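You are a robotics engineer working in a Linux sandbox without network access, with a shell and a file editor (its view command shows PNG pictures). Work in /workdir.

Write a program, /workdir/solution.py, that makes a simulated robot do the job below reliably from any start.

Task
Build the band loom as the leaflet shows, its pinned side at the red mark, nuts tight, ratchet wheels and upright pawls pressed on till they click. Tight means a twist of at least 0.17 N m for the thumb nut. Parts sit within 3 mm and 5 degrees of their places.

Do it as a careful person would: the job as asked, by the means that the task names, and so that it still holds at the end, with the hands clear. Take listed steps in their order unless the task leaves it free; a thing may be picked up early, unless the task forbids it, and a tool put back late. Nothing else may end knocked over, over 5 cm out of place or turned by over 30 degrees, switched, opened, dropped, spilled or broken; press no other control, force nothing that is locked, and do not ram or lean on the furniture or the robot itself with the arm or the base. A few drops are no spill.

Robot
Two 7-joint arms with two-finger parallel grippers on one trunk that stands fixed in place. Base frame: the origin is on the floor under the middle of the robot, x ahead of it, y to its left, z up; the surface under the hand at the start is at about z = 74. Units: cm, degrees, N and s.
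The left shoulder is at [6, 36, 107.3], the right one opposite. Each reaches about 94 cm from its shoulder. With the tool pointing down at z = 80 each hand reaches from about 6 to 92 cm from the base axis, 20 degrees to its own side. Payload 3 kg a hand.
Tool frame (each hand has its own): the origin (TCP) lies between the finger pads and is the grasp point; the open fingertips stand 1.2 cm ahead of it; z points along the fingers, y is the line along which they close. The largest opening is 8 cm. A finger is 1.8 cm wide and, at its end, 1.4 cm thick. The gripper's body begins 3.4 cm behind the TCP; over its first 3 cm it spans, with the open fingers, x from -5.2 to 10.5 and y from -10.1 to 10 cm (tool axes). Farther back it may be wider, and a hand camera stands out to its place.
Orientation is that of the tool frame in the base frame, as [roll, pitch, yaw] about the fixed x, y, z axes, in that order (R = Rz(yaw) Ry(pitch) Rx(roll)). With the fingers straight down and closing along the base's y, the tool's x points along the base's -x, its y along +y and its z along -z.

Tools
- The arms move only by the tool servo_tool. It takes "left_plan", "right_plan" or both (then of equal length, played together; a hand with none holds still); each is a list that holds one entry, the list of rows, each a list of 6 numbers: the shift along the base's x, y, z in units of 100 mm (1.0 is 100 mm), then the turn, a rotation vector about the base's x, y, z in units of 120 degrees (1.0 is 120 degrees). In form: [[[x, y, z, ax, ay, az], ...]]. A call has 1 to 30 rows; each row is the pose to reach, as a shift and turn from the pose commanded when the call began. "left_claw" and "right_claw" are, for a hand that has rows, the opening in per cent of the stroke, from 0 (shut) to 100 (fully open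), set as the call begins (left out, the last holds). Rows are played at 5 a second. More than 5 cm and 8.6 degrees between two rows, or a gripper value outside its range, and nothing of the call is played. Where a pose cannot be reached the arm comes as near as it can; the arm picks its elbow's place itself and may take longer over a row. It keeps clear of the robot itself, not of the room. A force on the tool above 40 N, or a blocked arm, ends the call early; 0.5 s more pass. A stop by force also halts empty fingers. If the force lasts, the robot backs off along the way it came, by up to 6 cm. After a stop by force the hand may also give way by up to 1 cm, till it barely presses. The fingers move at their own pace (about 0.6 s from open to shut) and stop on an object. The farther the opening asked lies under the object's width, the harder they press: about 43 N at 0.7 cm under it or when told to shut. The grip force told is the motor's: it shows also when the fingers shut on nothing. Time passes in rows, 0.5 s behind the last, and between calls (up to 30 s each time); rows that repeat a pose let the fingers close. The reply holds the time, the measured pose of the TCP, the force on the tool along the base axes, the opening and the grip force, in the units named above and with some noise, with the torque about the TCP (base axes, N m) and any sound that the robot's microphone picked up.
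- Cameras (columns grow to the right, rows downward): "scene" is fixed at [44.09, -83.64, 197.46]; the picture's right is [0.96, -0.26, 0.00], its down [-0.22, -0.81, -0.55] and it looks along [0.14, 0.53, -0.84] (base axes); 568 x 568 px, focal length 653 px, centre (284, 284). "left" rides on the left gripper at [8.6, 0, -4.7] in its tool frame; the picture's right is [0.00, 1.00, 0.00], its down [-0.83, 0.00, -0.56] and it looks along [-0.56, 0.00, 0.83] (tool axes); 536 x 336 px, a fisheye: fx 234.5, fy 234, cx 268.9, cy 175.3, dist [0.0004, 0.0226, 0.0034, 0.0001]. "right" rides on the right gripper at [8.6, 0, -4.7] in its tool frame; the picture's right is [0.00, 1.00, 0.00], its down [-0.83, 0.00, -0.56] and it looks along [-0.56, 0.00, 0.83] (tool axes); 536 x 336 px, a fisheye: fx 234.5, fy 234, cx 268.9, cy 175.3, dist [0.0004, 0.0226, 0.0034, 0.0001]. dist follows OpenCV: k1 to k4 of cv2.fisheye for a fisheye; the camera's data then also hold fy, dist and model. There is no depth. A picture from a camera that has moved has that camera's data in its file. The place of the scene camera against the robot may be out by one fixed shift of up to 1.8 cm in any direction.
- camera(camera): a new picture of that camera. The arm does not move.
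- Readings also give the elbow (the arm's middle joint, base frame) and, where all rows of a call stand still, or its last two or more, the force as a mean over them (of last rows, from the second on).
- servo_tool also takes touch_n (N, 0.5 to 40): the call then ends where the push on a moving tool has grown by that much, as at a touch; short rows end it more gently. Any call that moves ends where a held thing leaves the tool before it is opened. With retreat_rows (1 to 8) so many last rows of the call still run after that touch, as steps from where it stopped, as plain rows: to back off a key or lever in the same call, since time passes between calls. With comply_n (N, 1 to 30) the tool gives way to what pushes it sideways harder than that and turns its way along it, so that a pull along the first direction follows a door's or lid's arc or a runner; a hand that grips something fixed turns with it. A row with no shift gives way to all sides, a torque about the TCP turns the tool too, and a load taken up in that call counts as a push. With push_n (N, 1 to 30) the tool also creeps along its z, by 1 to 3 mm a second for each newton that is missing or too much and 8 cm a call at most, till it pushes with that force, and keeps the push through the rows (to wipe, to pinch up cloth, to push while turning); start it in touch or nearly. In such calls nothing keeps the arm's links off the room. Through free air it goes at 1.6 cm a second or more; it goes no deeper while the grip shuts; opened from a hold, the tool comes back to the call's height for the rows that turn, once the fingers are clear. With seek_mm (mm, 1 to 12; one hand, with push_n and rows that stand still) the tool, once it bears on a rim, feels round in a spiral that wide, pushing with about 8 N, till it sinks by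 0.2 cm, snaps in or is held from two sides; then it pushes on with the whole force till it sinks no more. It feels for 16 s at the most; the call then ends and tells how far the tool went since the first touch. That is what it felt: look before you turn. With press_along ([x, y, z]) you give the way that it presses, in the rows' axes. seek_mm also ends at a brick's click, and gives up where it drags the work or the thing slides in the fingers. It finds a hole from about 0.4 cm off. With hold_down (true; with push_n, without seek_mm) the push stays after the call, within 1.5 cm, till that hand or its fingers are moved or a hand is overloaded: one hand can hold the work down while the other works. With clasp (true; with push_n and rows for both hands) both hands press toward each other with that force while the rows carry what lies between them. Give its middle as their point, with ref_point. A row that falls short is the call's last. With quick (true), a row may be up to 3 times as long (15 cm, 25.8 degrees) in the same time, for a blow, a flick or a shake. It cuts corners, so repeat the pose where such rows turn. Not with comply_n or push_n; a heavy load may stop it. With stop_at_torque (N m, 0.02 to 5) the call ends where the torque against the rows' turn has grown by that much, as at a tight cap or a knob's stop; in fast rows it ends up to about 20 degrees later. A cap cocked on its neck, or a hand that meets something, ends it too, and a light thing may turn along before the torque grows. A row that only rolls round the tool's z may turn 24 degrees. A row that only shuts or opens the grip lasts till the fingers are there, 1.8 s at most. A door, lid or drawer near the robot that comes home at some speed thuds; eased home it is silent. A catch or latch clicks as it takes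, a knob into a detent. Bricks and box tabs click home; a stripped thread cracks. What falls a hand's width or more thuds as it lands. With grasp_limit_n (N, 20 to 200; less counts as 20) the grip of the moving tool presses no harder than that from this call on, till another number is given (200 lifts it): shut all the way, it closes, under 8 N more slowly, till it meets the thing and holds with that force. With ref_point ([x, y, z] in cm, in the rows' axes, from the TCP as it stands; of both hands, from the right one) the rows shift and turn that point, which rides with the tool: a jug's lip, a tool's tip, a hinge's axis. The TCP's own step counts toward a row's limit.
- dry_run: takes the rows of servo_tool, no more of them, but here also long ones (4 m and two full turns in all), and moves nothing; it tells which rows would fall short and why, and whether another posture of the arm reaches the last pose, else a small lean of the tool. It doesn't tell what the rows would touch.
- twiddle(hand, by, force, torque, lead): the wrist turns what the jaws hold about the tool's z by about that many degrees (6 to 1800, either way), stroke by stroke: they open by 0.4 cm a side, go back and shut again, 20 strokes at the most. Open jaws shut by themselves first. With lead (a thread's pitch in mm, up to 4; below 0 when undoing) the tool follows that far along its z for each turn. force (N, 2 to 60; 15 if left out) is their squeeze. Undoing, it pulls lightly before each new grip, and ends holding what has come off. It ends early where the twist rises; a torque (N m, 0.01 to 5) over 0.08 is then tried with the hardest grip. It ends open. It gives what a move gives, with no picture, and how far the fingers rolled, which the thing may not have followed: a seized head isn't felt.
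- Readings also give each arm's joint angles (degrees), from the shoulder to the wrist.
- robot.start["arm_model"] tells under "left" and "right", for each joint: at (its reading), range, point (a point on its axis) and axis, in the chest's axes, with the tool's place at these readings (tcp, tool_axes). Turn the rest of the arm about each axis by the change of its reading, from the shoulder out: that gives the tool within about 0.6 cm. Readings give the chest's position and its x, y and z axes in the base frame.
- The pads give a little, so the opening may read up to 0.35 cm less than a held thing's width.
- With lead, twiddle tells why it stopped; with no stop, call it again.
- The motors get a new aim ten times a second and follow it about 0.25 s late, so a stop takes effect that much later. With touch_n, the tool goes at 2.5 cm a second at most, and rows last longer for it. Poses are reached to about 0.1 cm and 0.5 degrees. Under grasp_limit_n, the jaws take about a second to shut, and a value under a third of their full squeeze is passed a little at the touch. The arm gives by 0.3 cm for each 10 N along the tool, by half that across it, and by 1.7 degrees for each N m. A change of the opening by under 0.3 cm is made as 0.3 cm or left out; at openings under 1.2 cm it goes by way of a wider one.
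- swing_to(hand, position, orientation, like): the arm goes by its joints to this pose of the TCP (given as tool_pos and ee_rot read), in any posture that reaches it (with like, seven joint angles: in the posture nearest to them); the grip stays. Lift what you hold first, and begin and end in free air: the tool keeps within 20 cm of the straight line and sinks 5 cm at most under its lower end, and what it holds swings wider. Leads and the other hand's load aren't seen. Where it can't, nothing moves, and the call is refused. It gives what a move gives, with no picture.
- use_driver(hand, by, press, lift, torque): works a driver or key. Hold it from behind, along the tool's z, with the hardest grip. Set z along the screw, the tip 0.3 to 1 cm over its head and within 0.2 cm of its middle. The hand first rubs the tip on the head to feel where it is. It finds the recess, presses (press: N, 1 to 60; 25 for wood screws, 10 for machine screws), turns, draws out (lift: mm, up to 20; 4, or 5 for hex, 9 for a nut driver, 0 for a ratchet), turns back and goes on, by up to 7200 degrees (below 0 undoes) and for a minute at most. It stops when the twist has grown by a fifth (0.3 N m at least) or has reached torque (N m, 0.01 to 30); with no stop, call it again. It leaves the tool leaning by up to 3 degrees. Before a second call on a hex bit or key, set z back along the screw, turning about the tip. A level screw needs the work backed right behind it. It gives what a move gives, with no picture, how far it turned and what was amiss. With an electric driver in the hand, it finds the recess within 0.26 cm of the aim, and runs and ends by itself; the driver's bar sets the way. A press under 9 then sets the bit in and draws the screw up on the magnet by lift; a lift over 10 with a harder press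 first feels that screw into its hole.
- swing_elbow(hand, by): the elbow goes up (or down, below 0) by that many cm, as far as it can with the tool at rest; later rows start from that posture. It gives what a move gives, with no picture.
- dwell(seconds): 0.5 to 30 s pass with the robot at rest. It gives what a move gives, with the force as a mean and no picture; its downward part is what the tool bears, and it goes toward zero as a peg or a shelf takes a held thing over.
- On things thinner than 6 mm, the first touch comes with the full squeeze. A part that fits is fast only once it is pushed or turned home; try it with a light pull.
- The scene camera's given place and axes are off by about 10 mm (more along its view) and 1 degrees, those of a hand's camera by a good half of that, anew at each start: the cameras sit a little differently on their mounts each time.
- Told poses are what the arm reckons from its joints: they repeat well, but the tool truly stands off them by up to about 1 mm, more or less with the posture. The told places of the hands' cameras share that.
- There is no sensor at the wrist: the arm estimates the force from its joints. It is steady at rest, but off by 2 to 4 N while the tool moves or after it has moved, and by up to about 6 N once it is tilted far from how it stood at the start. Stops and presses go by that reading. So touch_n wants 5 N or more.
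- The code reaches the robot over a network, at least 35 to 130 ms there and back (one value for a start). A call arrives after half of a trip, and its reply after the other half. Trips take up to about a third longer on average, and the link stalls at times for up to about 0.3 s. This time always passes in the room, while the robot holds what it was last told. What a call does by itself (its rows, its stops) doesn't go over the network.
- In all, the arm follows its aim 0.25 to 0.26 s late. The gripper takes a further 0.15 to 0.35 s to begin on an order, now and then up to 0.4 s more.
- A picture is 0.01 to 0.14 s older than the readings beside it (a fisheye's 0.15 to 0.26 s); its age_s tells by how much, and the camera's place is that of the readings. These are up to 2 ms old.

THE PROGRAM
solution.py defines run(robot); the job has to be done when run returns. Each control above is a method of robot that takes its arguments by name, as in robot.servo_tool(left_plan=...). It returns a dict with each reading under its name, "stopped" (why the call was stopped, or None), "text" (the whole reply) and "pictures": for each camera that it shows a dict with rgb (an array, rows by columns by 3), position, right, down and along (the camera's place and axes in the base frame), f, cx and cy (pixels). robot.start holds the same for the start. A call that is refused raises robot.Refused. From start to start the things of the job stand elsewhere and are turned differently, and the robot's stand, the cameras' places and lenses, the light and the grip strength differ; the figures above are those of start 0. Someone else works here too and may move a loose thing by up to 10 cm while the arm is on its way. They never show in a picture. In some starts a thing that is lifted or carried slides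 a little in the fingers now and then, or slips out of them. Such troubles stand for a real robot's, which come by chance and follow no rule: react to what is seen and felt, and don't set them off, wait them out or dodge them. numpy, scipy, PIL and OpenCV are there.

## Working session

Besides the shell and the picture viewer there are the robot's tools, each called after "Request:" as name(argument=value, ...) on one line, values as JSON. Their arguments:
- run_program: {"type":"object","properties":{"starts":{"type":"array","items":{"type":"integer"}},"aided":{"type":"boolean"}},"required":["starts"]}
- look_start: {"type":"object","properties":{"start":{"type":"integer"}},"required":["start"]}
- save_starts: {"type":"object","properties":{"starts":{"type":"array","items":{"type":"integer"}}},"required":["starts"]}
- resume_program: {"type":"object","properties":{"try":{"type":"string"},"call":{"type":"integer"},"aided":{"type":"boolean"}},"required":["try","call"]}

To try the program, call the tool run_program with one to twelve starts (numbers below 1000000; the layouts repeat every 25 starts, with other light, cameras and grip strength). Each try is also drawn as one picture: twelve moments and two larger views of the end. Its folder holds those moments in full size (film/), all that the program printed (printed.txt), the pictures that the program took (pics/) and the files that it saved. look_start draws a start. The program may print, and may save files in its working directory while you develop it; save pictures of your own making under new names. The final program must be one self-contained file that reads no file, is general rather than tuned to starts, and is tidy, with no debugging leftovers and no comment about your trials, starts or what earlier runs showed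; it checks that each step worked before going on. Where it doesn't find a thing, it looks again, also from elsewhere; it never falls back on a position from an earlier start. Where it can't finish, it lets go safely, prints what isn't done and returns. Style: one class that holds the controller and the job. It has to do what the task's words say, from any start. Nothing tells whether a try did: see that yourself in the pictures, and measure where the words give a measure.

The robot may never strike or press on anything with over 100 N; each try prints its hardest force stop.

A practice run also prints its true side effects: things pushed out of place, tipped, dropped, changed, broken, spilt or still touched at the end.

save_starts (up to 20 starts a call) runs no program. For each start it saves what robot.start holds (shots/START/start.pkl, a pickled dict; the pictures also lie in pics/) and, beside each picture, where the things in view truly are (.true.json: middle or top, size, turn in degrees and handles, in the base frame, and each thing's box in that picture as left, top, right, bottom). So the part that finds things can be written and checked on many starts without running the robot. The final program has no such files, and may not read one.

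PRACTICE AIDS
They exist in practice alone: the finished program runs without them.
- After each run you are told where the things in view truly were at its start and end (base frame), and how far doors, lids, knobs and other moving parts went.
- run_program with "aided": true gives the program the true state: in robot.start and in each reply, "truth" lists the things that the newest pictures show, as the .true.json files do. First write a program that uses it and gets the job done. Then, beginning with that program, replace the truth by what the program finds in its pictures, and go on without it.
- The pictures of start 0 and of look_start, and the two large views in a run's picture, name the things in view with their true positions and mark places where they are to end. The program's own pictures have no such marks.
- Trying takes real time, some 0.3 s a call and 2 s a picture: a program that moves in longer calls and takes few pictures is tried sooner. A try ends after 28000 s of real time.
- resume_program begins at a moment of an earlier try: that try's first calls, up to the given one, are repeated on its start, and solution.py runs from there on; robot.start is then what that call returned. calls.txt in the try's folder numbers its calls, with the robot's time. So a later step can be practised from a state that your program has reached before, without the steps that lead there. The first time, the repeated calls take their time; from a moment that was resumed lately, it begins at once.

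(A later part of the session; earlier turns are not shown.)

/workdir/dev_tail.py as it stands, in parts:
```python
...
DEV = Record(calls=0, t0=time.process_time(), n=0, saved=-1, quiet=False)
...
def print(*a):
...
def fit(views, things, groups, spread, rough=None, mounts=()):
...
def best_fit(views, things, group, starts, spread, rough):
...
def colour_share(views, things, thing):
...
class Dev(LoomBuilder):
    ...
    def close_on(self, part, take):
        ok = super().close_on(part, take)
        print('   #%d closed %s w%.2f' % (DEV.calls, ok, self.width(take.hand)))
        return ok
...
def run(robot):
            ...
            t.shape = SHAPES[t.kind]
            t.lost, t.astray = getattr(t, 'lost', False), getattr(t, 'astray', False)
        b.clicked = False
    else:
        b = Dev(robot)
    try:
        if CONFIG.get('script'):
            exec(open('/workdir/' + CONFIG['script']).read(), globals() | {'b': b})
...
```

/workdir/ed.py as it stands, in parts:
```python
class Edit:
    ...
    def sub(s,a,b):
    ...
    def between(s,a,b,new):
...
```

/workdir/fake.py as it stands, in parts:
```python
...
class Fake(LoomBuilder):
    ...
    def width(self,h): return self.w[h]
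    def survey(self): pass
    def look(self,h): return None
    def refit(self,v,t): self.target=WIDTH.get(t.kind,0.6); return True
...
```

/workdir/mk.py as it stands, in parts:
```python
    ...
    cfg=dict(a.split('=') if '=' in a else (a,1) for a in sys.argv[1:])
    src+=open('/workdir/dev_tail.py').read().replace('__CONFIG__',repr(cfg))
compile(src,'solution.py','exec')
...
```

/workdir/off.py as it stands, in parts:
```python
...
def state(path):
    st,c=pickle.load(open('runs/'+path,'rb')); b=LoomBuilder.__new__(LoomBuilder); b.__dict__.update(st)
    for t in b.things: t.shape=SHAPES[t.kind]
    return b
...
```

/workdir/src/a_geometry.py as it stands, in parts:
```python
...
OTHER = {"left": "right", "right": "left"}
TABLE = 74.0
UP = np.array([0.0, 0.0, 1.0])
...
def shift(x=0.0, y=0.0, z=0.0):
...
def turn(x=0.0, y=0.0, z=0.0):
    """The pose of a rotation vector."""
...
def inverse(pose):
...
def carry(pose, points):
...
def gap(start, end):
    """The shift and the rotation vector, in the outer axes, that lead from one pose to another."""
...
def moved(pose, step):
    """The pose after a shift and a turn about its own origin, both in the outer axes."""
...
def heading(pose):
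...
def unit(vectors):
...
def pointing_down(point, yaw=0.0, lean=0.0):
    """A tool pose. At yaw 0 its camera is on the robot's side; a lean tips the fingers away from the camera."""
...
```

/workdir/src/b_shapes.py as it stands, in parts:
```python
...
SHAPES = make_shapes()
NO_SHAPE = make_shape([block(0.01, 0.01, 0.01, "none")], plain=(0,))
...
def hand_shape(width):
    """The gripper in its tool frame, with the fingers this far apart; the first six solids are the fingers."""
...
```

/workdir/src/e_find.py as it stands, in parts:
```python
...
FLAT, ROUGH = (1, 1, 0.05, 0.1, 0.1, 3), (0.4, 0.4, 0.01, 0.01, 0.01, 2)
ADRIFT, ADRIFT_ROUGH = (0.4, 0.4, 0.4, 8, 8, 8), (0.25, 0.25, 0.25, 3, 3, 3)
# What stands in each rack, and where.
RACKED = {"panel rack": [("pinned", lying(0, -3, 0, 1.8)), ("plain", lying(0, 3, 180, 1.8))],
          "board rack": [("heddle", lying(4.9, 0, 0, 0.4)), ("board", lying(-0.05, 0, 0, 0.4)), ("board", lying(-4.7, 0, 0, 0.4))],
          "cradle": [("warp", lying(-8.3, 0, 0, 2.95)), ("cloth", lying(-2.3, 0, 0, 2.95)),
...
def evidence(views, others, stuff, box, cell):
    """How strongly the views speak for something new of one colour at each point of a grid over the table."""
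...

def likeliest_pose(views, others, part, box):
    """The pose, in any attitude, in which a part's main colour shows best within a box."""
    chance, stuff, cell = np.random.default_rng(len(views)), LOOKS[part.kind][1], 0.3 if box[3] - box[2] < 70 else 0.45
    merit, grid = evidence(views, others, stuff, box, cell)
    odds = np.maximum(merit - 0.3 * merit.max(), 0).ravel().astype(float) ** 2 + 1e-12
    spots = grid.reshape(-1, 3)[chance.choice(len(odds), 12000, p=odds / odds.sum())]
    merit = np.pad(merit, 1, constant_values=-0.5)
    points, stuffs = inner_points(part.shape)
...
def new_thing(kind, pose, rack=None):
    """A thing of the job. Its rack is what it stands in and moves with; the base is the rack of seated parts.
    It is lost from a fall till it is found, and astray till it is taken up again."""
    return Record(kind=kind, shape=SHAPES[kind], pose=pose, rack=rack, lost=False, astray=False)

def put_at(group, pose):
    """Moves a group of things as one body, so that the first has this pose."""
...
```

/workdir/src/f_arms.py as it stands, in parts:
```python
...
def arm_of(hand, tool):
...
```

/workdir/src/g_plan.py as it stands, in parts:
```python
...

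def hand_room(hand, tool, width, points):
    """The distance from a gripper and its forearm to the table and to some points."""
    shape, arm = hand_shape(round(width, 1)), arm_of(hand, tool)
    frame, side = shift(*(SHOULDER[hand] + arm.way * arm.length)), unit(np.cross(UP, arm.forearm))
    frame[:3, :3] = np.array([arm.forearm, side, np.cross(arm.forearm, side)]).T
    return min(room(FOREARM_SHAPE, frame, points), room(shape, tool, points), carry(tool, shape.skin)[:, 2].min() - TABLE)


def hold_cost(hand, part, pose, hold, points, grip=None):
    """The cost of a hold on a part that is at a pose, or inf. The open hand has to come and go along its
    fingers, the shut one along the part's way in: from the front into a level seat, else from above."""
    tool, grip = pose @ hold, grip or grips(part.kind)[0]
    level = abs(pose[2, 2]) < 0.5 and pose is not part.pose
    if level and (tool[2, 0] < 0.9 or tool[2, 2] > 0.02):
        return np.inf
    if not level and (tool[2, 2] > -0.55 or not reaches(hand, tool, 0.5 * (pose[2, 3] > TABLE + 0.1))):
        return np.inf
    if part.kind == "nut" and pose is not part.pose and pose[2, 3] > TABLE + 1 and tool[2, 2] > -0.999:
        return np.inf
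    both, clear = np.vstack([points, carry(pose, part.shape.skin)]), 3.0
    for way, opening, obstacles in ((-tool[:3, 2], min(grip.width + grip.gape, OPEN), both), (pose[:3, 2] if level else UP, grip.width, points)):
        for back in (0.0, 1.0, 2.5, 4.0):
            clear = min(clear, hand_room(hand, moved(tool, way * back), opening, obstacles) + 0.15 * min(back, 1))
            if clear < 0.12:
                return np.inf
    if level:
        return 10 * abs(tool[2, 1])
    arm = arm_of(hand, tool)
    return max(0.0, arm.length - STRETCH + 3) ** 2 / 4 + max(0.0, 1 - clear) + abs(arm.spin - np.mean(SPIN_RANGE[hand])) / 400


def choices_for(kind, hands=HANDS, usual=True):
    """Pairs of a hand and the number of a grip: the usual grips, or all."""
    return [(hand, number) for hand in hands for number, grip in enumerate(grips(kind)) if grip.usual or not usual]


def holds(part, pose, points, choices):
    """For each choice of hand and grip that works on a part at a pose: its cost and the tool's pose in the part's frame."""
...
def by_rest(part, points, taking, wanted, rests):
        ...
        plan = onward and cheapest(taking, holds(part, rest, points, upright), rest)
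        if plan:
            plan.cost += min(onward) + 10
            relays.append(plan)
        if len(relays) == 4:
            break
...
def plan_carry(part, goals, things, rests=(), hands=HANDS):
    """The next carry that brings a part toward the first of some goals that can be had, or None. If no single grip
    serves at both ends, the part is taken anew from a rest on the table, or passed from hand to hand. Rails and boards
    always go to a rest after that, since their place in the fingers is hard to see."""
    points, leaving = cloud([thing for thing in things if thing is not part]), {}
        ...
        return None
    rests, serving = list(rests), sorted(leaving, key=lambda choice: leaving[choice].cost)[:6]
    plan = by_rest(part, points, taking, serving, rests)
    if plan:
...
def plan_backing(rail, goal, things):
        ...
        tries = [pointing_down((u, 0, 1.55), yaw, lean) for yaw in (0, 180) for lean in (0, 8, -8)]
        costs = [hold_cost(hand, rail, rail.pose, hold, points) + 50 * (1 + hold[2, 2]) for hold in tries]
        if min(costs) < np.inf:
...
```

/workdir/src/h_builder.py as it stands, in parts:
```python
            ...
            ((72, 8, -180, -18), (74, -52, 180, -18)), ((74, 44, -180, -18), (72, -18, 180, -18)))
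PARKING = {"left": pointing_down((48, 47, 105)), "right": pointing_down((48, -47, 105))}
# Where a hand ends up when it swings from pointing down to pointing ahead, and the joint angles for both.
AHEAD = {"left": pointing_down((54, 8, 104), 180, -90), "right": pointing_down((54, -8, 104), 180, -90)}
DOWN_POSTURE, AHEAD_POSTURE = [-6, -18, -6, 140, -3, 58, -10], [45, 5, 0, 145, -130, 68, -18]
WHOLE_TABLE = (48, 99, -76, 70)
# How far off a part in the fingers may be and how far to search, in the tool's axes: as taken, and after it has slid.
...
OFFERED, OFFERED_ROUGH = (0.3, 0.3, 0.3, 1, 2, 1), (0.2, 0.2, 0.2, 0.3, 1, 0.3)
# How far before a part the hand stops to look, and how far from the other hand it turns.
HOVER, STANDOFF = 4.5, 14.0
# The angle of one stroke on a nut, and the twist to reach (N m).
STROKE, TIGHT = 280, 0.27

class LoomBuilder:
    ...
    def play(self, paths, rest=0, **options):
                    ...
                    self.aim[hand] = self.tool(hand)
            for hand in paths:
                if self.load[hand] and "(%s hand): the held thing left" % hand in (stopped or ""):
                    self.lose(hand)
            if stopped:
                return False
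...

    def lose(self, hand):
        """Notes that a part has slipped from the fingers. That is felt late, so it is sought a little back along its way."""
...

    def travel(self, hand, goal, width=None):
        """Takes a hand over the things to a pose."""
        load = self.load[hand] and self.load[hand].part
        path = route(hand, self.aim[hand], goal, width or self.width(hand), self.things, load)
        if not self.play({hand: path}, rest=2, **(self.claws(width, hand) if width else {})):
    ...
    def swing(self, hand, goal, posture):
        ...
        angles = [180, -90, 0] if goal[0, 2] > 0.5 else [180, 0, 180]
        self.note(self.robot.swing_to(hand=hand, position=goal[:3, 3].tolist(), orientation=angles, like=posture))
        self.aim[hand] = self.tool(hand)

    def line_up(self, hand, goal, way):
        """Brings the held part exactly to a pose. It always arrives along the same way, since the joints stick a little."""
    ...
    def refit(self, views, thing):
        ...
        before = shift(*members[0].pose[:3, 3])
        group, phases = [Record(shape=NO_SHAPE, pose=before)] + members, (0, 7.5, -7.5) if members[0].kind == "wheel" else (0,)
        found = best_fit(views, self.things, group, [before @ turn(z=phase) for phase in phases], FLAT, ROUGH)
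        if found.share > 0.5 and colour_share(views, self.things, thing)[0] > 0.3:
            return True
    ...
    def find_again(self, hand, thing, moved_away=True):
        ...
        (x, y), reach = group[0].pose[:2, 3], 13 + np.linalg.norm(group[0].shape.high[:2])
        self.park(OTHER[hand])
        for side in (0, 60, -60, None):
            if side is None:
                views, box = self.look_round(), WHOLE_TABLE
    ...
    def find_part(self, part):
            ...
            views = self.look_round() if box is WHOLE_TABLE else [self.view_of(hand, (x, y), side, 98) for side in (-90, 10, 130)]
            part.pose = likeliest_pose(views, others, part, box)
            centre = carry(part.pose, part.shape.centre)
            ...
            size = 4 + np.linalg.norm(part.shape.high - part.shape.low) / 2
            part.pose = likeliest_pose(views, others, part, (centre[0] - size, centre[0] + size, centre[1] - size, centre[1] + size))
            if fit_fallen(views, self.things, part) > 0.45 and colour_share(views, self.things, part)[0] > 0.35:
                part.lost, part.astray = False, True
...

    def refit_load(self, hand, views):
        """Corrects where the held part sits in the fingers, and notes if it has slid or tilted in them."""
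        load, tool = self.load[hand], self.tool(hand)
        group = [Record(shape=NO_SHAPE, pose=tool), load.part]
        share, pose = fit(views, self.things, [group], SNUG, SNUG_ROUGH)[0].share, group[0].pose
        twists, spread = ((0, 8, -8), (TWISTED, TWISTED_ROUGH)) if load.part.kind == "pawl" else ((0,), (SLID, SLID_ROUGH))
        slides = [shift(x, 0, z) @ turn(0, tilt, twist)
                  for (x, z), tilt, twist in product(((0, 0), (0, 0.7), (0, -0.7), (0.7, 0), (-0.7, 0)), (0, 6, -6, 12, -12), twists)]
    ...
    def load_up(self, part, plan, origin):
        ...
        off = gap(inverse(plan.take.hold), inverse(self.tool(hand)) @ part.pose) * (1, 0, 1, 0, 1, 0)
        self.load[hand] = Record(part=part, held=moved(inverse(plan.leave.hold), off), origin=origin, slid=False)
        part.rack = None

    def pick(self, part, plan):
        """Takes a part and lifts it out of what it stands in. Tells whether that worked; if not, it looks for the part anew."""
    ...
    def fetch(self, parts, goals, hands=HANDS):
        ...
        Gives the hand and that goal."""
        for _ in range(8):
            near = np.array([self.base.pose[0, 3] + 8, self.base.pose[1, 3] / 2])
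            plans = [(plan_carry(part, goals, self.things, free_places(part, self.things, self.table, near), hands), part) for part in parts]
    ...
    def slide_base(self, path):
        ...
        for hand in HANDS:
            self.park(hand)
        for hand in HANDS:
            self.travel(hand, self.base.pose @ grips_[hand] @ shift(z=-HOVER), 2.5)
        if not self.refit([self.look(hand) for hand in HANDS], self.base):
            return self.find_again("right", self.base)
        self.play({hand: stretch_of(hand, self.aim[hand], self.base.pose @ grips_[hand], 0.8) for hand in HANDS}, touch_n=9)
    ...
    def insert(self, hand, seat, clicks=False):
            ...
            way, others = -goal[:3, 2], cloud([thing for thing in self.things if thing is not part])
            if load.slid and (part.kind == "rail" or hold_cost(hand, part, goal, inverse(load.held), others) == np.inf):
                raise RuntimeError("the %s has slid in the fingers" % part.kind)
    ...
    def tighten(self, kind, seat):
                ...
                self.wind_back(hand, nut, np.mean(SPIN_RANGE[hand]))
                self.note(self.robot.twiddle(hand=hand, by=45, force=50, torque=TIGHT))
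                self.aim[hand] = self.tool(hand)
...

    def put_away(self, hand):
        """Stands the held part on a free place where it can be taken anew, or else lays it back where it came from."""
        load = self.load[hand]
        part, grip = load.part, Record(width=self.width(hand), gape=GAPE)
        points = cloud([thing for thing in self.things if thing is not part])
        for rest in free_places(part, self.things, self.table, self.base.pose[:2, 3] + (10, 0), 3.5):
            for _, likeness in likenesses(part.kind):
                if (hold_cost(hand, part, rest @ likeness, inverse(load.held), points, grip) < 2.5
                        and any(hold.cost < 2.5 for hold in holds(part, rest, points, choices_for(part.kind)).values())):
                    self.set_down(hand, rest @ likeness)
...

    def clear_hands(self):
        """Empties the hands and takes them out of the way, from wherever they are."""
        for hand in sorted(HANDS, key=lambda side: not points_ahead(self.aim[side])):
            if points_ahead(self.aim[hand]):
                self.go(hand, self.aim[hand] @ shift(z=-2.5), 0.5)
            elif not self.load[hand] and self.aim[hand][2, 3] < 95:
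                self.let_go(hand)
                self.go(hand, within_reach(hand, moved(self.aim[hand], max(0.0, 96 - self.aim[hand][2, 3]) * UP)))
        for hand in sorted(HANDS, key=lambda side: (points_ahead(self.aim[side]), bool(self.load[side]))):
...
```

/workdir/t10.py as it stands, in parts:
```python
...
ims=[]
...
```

View /workdir/v/w1.png

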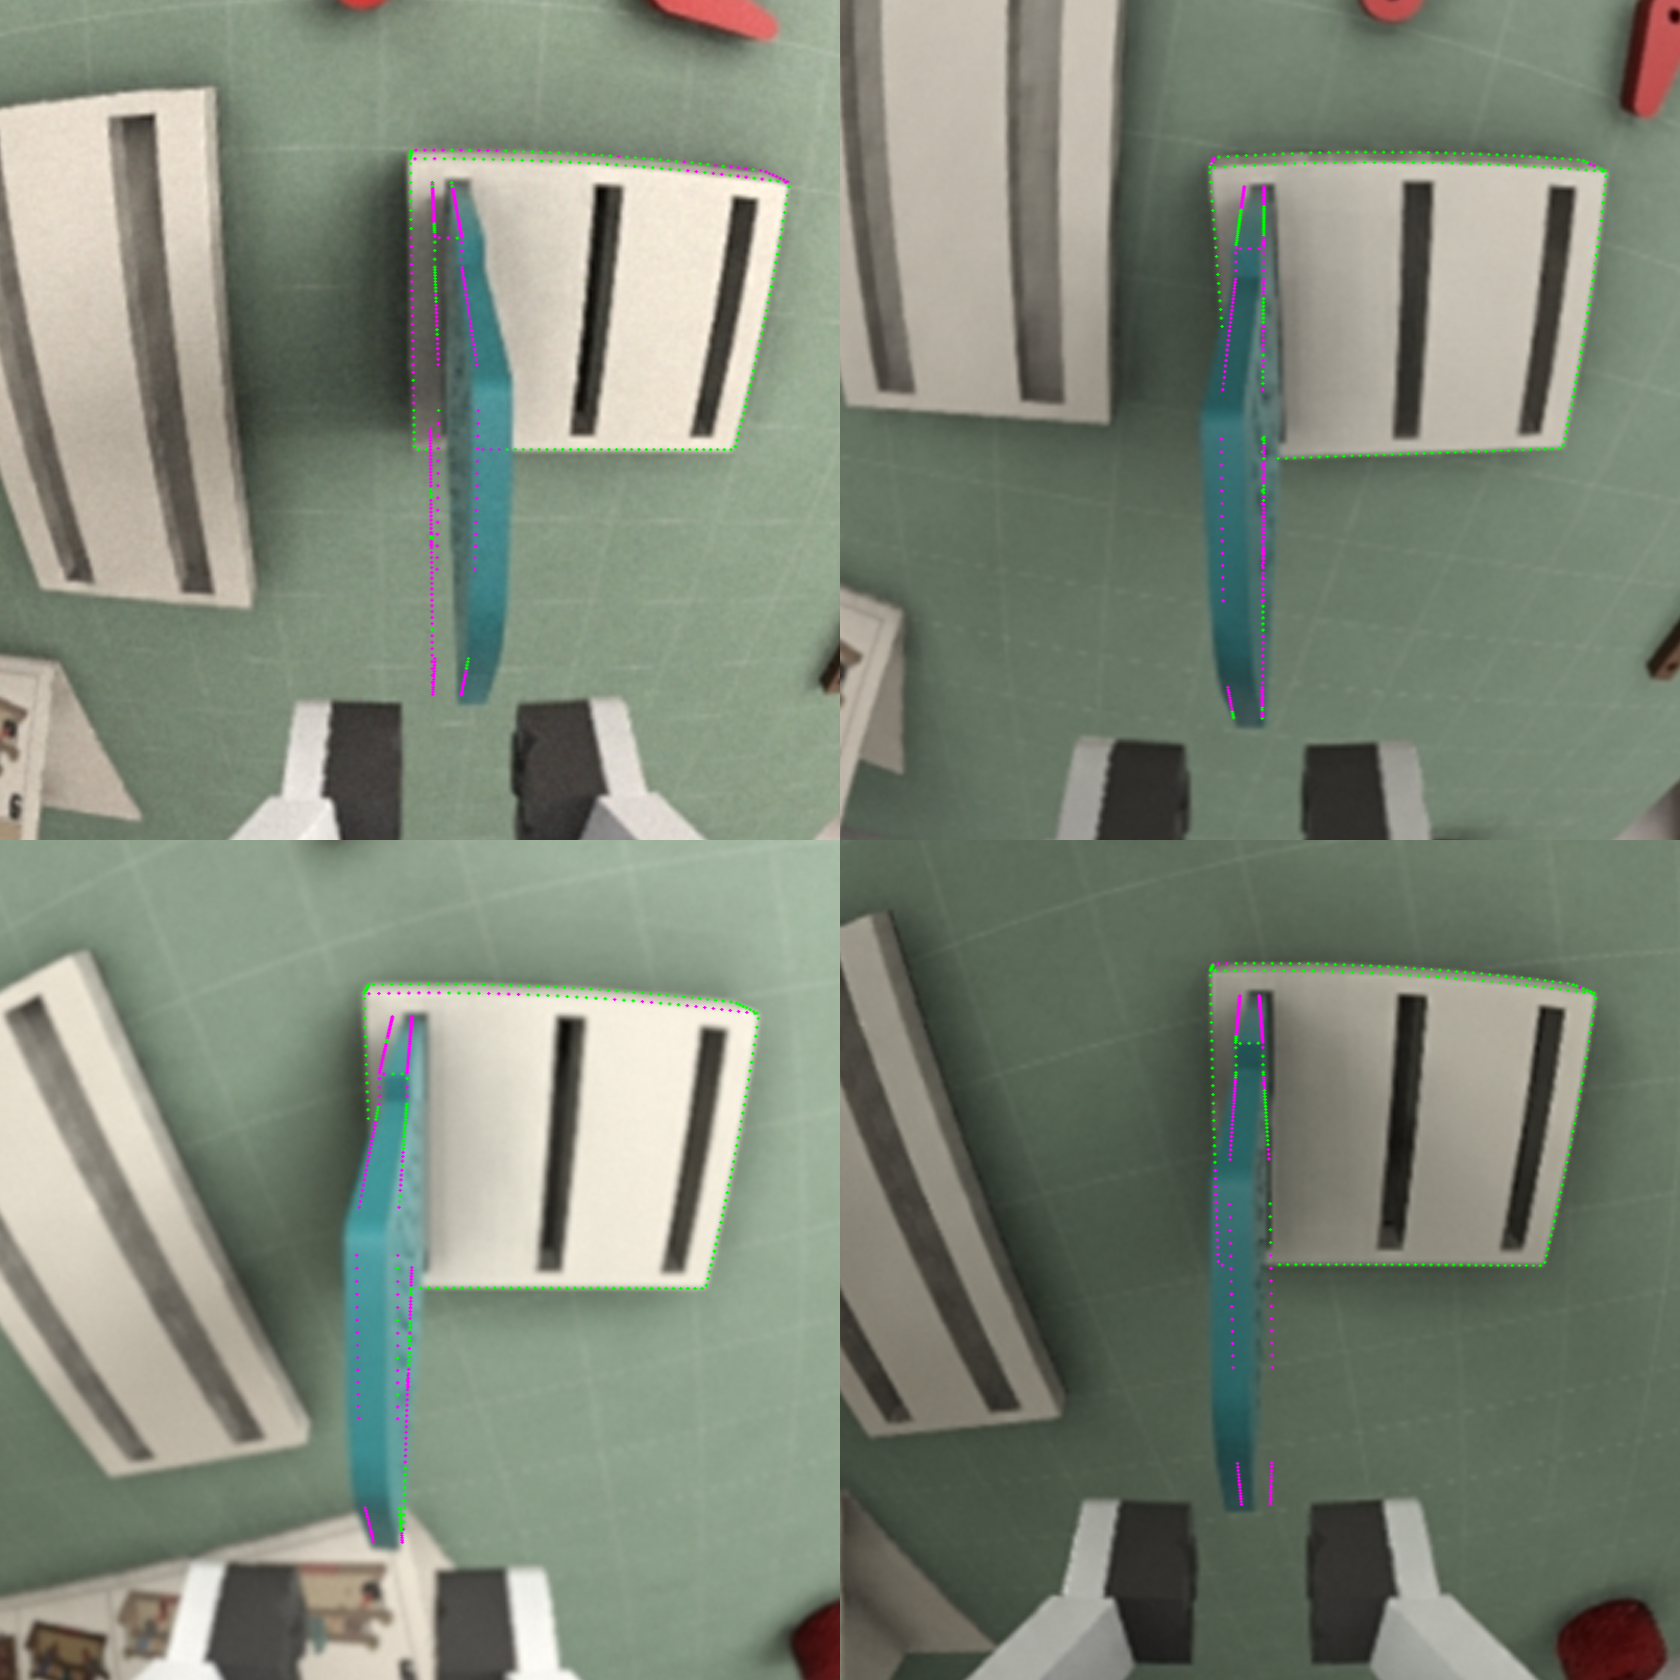

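```bash
cd /workdir && cp -r src old/src_0103b && python3 - <<'E'
from ed import Edit
with Edit('src/e_find.py') as e:
    e.sub("""ADRIFT, ADRIFT_ROUGH = (0.4, 0.4, 0.4, 8, 8, 8), (0.25, 0.25, 0.25, 3, 3, 3)
""","""ADRIFT, ADRIFT_ROUGH = (0.4, 0.4, 0.4, 8, 8, 8), (0.25, 0.25, 0.25, 3, 3, 3)
# The same for a thin part that leans in the slot of its rack.
LEANING, LEANING_ROUGH = (0.3, 0.02, 0.02, 0.05, 2, 0.5), (0.2, 0.01, 0.01, 0.01, 1.2, 0.3)
""")
    e.sub('''def likeliest_pose(views, others, part, box):
    """The pose, in any attitude, in which a part's main colour shows best within a box."""''','''def likeliest_pose(views, others, part, box, table):
    """The pose, in any attitude, in which a part's main colour shows best within a box and over the table."""''')
    e.sub("""    merit, grid = evidence(views, others, stuff, box, cell)
""","""    merit, grid = evidence(views, others, stuff, box, cell)
    over_table = cv2.fillConvexPoly(np.zeros(merit.shape[1:], np.uint8), np.int32((table.outline - grid[0, 0, 0, :2]) / cell), 1)
    merit = np.where(cv2.dilate(over_table, np.ones((15, 15))), merit, np.minimum(merit, 0))
""")
    e.sub('''It is lost from a fall till it is found, and astray till it is taken up again."""
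    return Record(kind=kind, shape=SHAPES[kind], pose=pose, rack=rack, lost=False, astray=False)''','''It is lost from a fall till it is found, and astray till it is taken up again. Its misses are the failed tries to take it."""
    return Record(kind=kind, shape=SHAPES[kind], pose=pose, rack=rack, lost=False, astray=False, misses=[])''')
with Edit('src/g_plan.py') as e:
    e.between('def hand_room(','def choices_for(','''def hand_room(hand, tool, width, points):
    """The distance from a gripper and its forearm to the table and to some points. While the gripper points
    ahead, the arm is high up or before the table's edge."""
    shape, arm = hand_shape(round(width, 1)), arm_of(hand, tool)
    if points_ahead(tool):
        return room(shape, tool, points)
    frame, side = shift(*(SHOULDER[hand] + arm.way * arm.length)), unit(np.cross(arm.forearm, tool[:3, 2]))
    frame[:3, :3] = np.array([arm.forearm, side, np.cross(arm.forearm, side)]).T
    return min(room(FOREARM_SHAPE, frame, points), room(shape, tool, points), carry(tool, shape.skin)[:, 2].min() - TABLE)


def hold_cost(hand, part, pose, hold, points, grip, taken=False):
    """The cost of a hold on a part that is at a pose, or inf. The open hand has to come and go along its
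    fingers, the shut one along the part's way in: from the front into a level seat, else from above."""
    tool, seated = pose @ hold, pose is not part.pose and pose[2, 3] > TABLE + 5
    level = seated and abs(pose[2, 2]) < 0.5
    if level and (tool[2, 0] < 0.9 or tool[2, 2] > 0.14):
        return np.inf
    if not level and (tool[2, 2] > -0.55 or not reaches(hand, tool, 0.5 * (pose[2, 3] > TABLE + 0.1))):
        return np.inf
    if seated and part.kind == "nut" and tool[2, 2] > -0.999 and not taken:
        return np.inf
    both, clear = points if taken else np.vstack([points, carry(pose, part.shape.skin)]), 3.0
    for way, opening, obstacles in ((-tool[:3, 2], min(grip.width + grip.gape, OPEN), both), (pose[:3, 2] if level else UP, grip.width, points)):
        for back in (0.0, 1.0, 2.5, 4.0):
            clear = min(clear, hand_room(hand, moved(tool, way * back), opening, obstacles) + 0.15 * min(back, 1))
            if clear < 0.12:
                return np.inf
    if level:
        return 10 * abs(tool[2, 1])
    arm = arm_of(hand, tool)
    missed = sum(side == hand and (np.abs(gap(miss, tool)) < (3,) * 3 + (20,) * 3).all() for side, miss in part.misses)
    return (max(0.0, arm.length - STRETCH + 3) ** 2 / 4 + max(0.0, 1 - clear) + abs(arm.spin - np.mean(SPIN_RANGE[hand])) / 400
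            + 3 * missed ** 2)


''')
    e.sub('''serves at both ends, the part is taken anew from a rest on the table, or passed from hand to hand. Rails and boards
    always go to a rest after that, since their place in the fingers is hard to see."""''','''serves at both ends, the part is taken anew from a rest on the table, or passed from hand to hand. Rails and boards
    always go to a rest after that, since their place in the fingers is hard to see; the heddle does not stand alone."""''')
    e.sub("""    rests, serving = list(rests), sorted(leaving, key=lambda choice: leaving[choice].cost)[:6]
""","""    rests, serving = list(rests) * (part.kind != "heddle"), sorted(leaving, key=lambda choice: leaving[choice].cost)[:6]
""")
    e.sub("""    if plan:
        plan.cost += 20
    return plan
""","""    plan = plan or cheapest(taking, holds(part, goal, points, [choice for choice in taking if choice[0] in hands]), goal)
    if plan:
        plan.cost += 20
    return plan


def plan_rest(hand, part, hold, width, things, places):
    \"\"\"Where to leave a held part: standing at one of some places where it can be taken anew, or else as it hangs.\"\"\"
    points, grip = cloud([thing for thing in things if thing is not part]), Record(width=width, gape=TIGHT_GAPE)
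    for place, (_, likeness) in product(places, likenesses(part.kind)):
        if (hold_cost(hand, part, place @ likeness, hold, points, grip, True) < 2.5
                and any(anew.cost < 2.5 for anew in holds(part, place, points, choices_for(part.kind)).values())):
            return place @ likeness
    for place, yaw in product(places, range(0, 360, 45)):
        pose = turn(z=yaw) @ part.pose
        pose = moved(pose, np.append((place[:3, 3] - carry(pose, part.shape.centre))[:2], TABLE - carry(pose, part.shape.skin)[:, 2].min()))
        if hold_cost(hand, part, pose, hold, points, grip, True) < 2.5 and room(part.shape, pose, points) > 2:
            return pose
    raise RuntimeError("there is no place to leave the %s" % part.kind)
""")
    e.sub("hold_cost(hand, rail, rail.pose, hold, points) + 50","hold_cost(hand, rail, rail.pose, hold, points, grips(\"rail\")[0]) + 50")
with Edit('src/h_builder.py') as e:
    e.between("# Where a hand ends up when","WHOLE_TABLE","""# Where a hand swings between pointing down and pointing ahead, over the table, and the joint angles for both.
DOWN = {"left": pointing_down((72, 30, 105)), "right": pointing_down((72, -30, 105))}
AHEAD = {"left": pointing_down((74, 14, 104), 180, -90), "right": pointing_down((74, -14, 104), 180, -90)}
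DOWN_POSTURE, AHEAD_POSTURE = [3, 21, 2, 93, -1, 66, 6], [51, 23, -31, 115, -149, 45, -11]
""")
    e.sub("""# The angle of one stroke on a nut, and the twist to reach (N m).
STROKE, TIGHT = 280, 0.27""","""# The angle of one stroke on a nut, and the twists (N m) to try for in turn, since weak fingers slip on a tight nut.
STROKE, TWISTS = 280, (0.27, 0.27, 0.27, 0.25, 0.25, 0.23, 0.23, 0.21, 0.21)""")
    e.sub("""            for hand in paths:
                if self.load[hand] and "(%s hand): the held thing left" % hand in (stopped or ""):
                    self.lose(hand)
            if stopped:""","""            self.check_loads()
            if stopped:""")
    e.sub('''    def lose(self, hand):''','''    def check_loads(self):
        for hand, load in self.load.items():
            if load and ("(%s hand): the held thing left" % hand in (self.readings["stopped"] or "") or self.width(hand) < load.width - 0.35):
                self.lose(hand)

    def lose(self, hand):''')
    e.sub("""        load = self.load[hand] and self.load[hand].part
        path =""","""        self.raise_elbow(hand)
        load = self.load[hand] and self.load[hand].part
        path =""")
    e.sub('''    def travel(self, hand, goal, width=None):''','''    def raise_elbow(self, hand):
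        """Brings back an elbow that has drifted aside, as it does while the wrist rolls far."""
        side = unit(np.cross(UP, self.aim[hand][:3, 3] - SHOULDER[hand]))
        if self.aim[hand][2, 2] < -0.95 and abs((self.readings[hand + "_elbow"] - SHOULDER[hand]) @ side) > 6:
            self.note(self.robot.swing_elbow(hand=hand, by=20))

    def travel(self, hand, goal, width=None):''')
    e.sub("""orientation=angles, like=posture))
        self.aim[hand] = self.tool(hand)
""","""orientation=angles, like=posture))
        self.aim[hand] = self.tool(hand)
        self.check_loads()
""")
    e.sub("""        if found.share > 0.5 and colour_share(views, self.things, thing)[0] > 0.3:""","""        if found.share > 0.5 and thing.rack and thing.rack.kind == "board rack":
            fit(views, self.things, [[thing]], LEANING, LEANING_ROUGH)
        if found.share > 0.5 and colour_share(views, self.things, thing)[0] > (0.1 if members[0] is self.base else 0.3):""")
    e.sub("likeliest_pose(views, others, part, box)","likeliest_pose(views, others, part, box, self.table)")
    e.sub("""            part.pose = likeliest_pose(views, others, part, (centre[0] - size, centre[0] + size, centre[1] - size, centre[1] + size))
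""","""            box = centre[0] - size, centre[0] + size, centre[1] - size, centre[1] + size
            part.pose = likeliest_pose(views, others, part, box, self.table)
""")
    e.sub("""        group = [Record(shape=NO_SHAPE, pose=tool), load.part]
        share, pose""","""        group = [Record(shape=NO_SHAPE, pose=tool), load.part]
        if load.part.kind == "wheel":
            put_at(group[1:], self.tooth_phase(views, load.part))
        share, pose""")
    e.sub('''    def refit_load(self, hand, views):''','''    def tooth_phase(self, views, wheel):
        """The pose of a wheel, turned about its axis so that its teeth match the views."""
        pose = wheel.pose
        best_fit(views, self.things, [wheel], [pose @ turn(z=phase) for phase in PHASES], (0.08, 0.08, 0.05, 0.1, 0.1, 3), (0.06, 0.06, 0.05, 0.01, 0.01, 2))
        return pose @ turn(z=heading(inverse(pose) @ wheel.pose))

    def refit_load(self, hand, views):''')
    e.sub("""(0, 7.5, -7.5) if members[0].kind == "wheel" else (0,)""","""PHASES if members[0].kind == "wheel" else (0,)""")
    e.sub("""# How far before a part the hand stops""","""# The turns from which a wheel's teeth are sought.
PHASES = (0, 7.5, -7.5)
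# How far before a part the hand stops""")
    e.sub("held=moved(inverse(plan.leave.hold), off), origin=origin, slid=False)","held=moved(inverse(plan.leave.hold), off), width=self.width(hand), origin=origin, slid=False)")
    e.sub("""        part.rack = None

    def pick""","""        part.rack, part.misses = None, []

    def pick""")
    e.sub("""        self.park(OTHER[hand])
        if not self.grasp(part, plan.take):""","""        self.park(OTHER[hand])
        part.misses.append((hand, part.pose @ plan.take.hold))
        if not self.grasp(part, plan.take):""")
    e.sub("""            if load.slid and (part.kind == "rail" or hold_cost(hand, part, goal, inverse(load.held), others) == np.inf):""","""            grip = Record(width=load.width, gape=TIGHT_GAPE)
            if load.slid and (part.kind == "rail" or hold_cost(hand, part, goal, inverse(load.held), others, grip, True) == np.inf):""")
    e.sub("for _ in range(8):\n            if self.nut_height","for twist in TWISTS:\n            if self.nut_height")
    e.sub("torque=TIGHT","torque=twist")
    e.sub("""        self.park(hand)
        self.swing(hand, AHEAD[hand], AHEAD_POSTURE)""","""        self.travel(hand, DOWN[hand])
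        self.swing(hand, AHEAD[hand], AHEAD_POSTURE)""")
    e.between("    def put_away(self, hand):","    def clear_hands",'''    def put_away(self, hand):
        """Leaves the held part on a free place of the table. Where it may not stand firm, it counts as lost."""
        part, hold = self.load[hand].part, inverse(self.load[hand].held)
        places = list(islice(free_places(part, self.things, self.table, self.base.pose[:2, 3] + (10, 0), 3.5), 200))
        rest = plan_rest(hand, part, hold, self.width(hand), self.things, places)
        self.set_down(hand, rest)
        part.lost = part.kind == "heddle" or rest[2, 2] < 0.9999

''')
    e.sub("""            if points_ahead(self.aim[hand]):
                self.travel(hand, AHEAD[hand])
            if points_ahead(self.aim[hand]) or np.abs(self.readings[hand + "_joint angles"][:5:2]).max() > 88:
                self.swing(hand, PARKING[hand], DOWN_POSTURE)
""","""            if points_ahead(self.aim[hand]):
                self.travel(hand, AHEAD[hand])
                self.swing(hand, DOWN[hand], DOWN_POSTURE)
""")
    e.sub("""            self.park(hand)

    def recover(self):""","""            self.park(hand)
            if np.abs(self.readings[hand + "_joint angles"][:5:2]).max() > 88:
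                self.succeeds(self.swing, hand, PARKING[hand], PARKED_POSTURE)

    def recover(self):""")
    e.sub("""pointing_down((48, -47, 105))}
""","""pointing_down((48, -47, 105))}
PARKED_POSTURE = [-6, -18, -6, 140, -3, 58, -10]
""")
with Edit('dev_tail.py') as e:
    e.sub("getattr(t, 'astray', False)\n","getattr(t, 'astray', False)\n            t.misses = getattr(t, 'misses', [])\n        for ld in b.load.values():\n            if ld and not hasattr(ld, 'width'):\n                ld.width = WIDTH[ld.part.kind] - .1\n")
    e.sub("""print('   #%d closed %s w%.2f' % (DEV.calls, ok, self.width(take.hand)))""","""print('   #%d closed %s w%.2f grip %.0f q%s' % (DEV.calls, ok, self.width(take.hand), self.readings[take.hand + '_grasp_force'], [int(q) for q in self.readings[take.hand + '_joint angles']]))""")
with Edit('off.py') as e:
    e.sub("for t in b.things: t.shape=SHAPES[t.kind]","for t in b.things: t.shape=SHAPES[t.kind]; t.misses=getattr(t,'misses',[])")
with Edit('fake.py') as e:
    e.sub("    def survey(self): pass","    def survey(self): pass\n    def raise_elbow(self,h): pass")
E
python3 t10.py; python3 t9.py | cut -c30-110
```

```text
0.36) | boa 0.72 c0.73 (off 0.15 c0.00) | hed 0.96 c0.73 (off 0.16 c0.19) | rol 0
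0.17) | boa 0.79 c0.76 (off 0.19 c0.00) | hed 0.85 c0.93 (off 0.24 c0.03) | rol 0
0.04) | boa 0.89 c0.70 (off 0.06 c0.01) | hed 0.96 c0.92 (off 0.08 c0.04) | rol 0
0.09) | boa 0.78 c0.71 (off 0.03 c0.00) | hed 0.91 c0.95 (off 0.15 c0.03) | rol 0
0.19) | boa 0.84 c0.71 (off 0.01 c0.00) | hed 0.82 c0.82 (off 0.06 c0.06) | rol 0
0.03) | boa 0.9 c0.75 (off 0.11 c0.01) | hed 0.93 c0.86 (off 0.17 c0.04) | rol 0.
0.19) | boa 0.73 c0.74 (off 0.08 c0.00) | hed 0.44 c0.77 (off 0.06 c0.20) | rol 0
0.10) | boa 0.64 c0.52 (off 0.09 c0.40) | hed 0.93 c0.90 (off 0.22 c0.03) | rol 0
0.11) | boa 0.83 c0.96 (off 0.06 c0.00) | hed 0.97 c0.85 (off 0.1 c0.03) | rol 0.
0.17) | boa 0.87 c0.72 (off 0.11 c0.00) | hed 0.99 c0.81 (off 0.1 c0.03) | rol 0.
0.04) | boa 0.72 c0.55 (off 0.17 c0.41) | hed 0.97 c0.90 (off 0.22 c0.05) | rol 0
```

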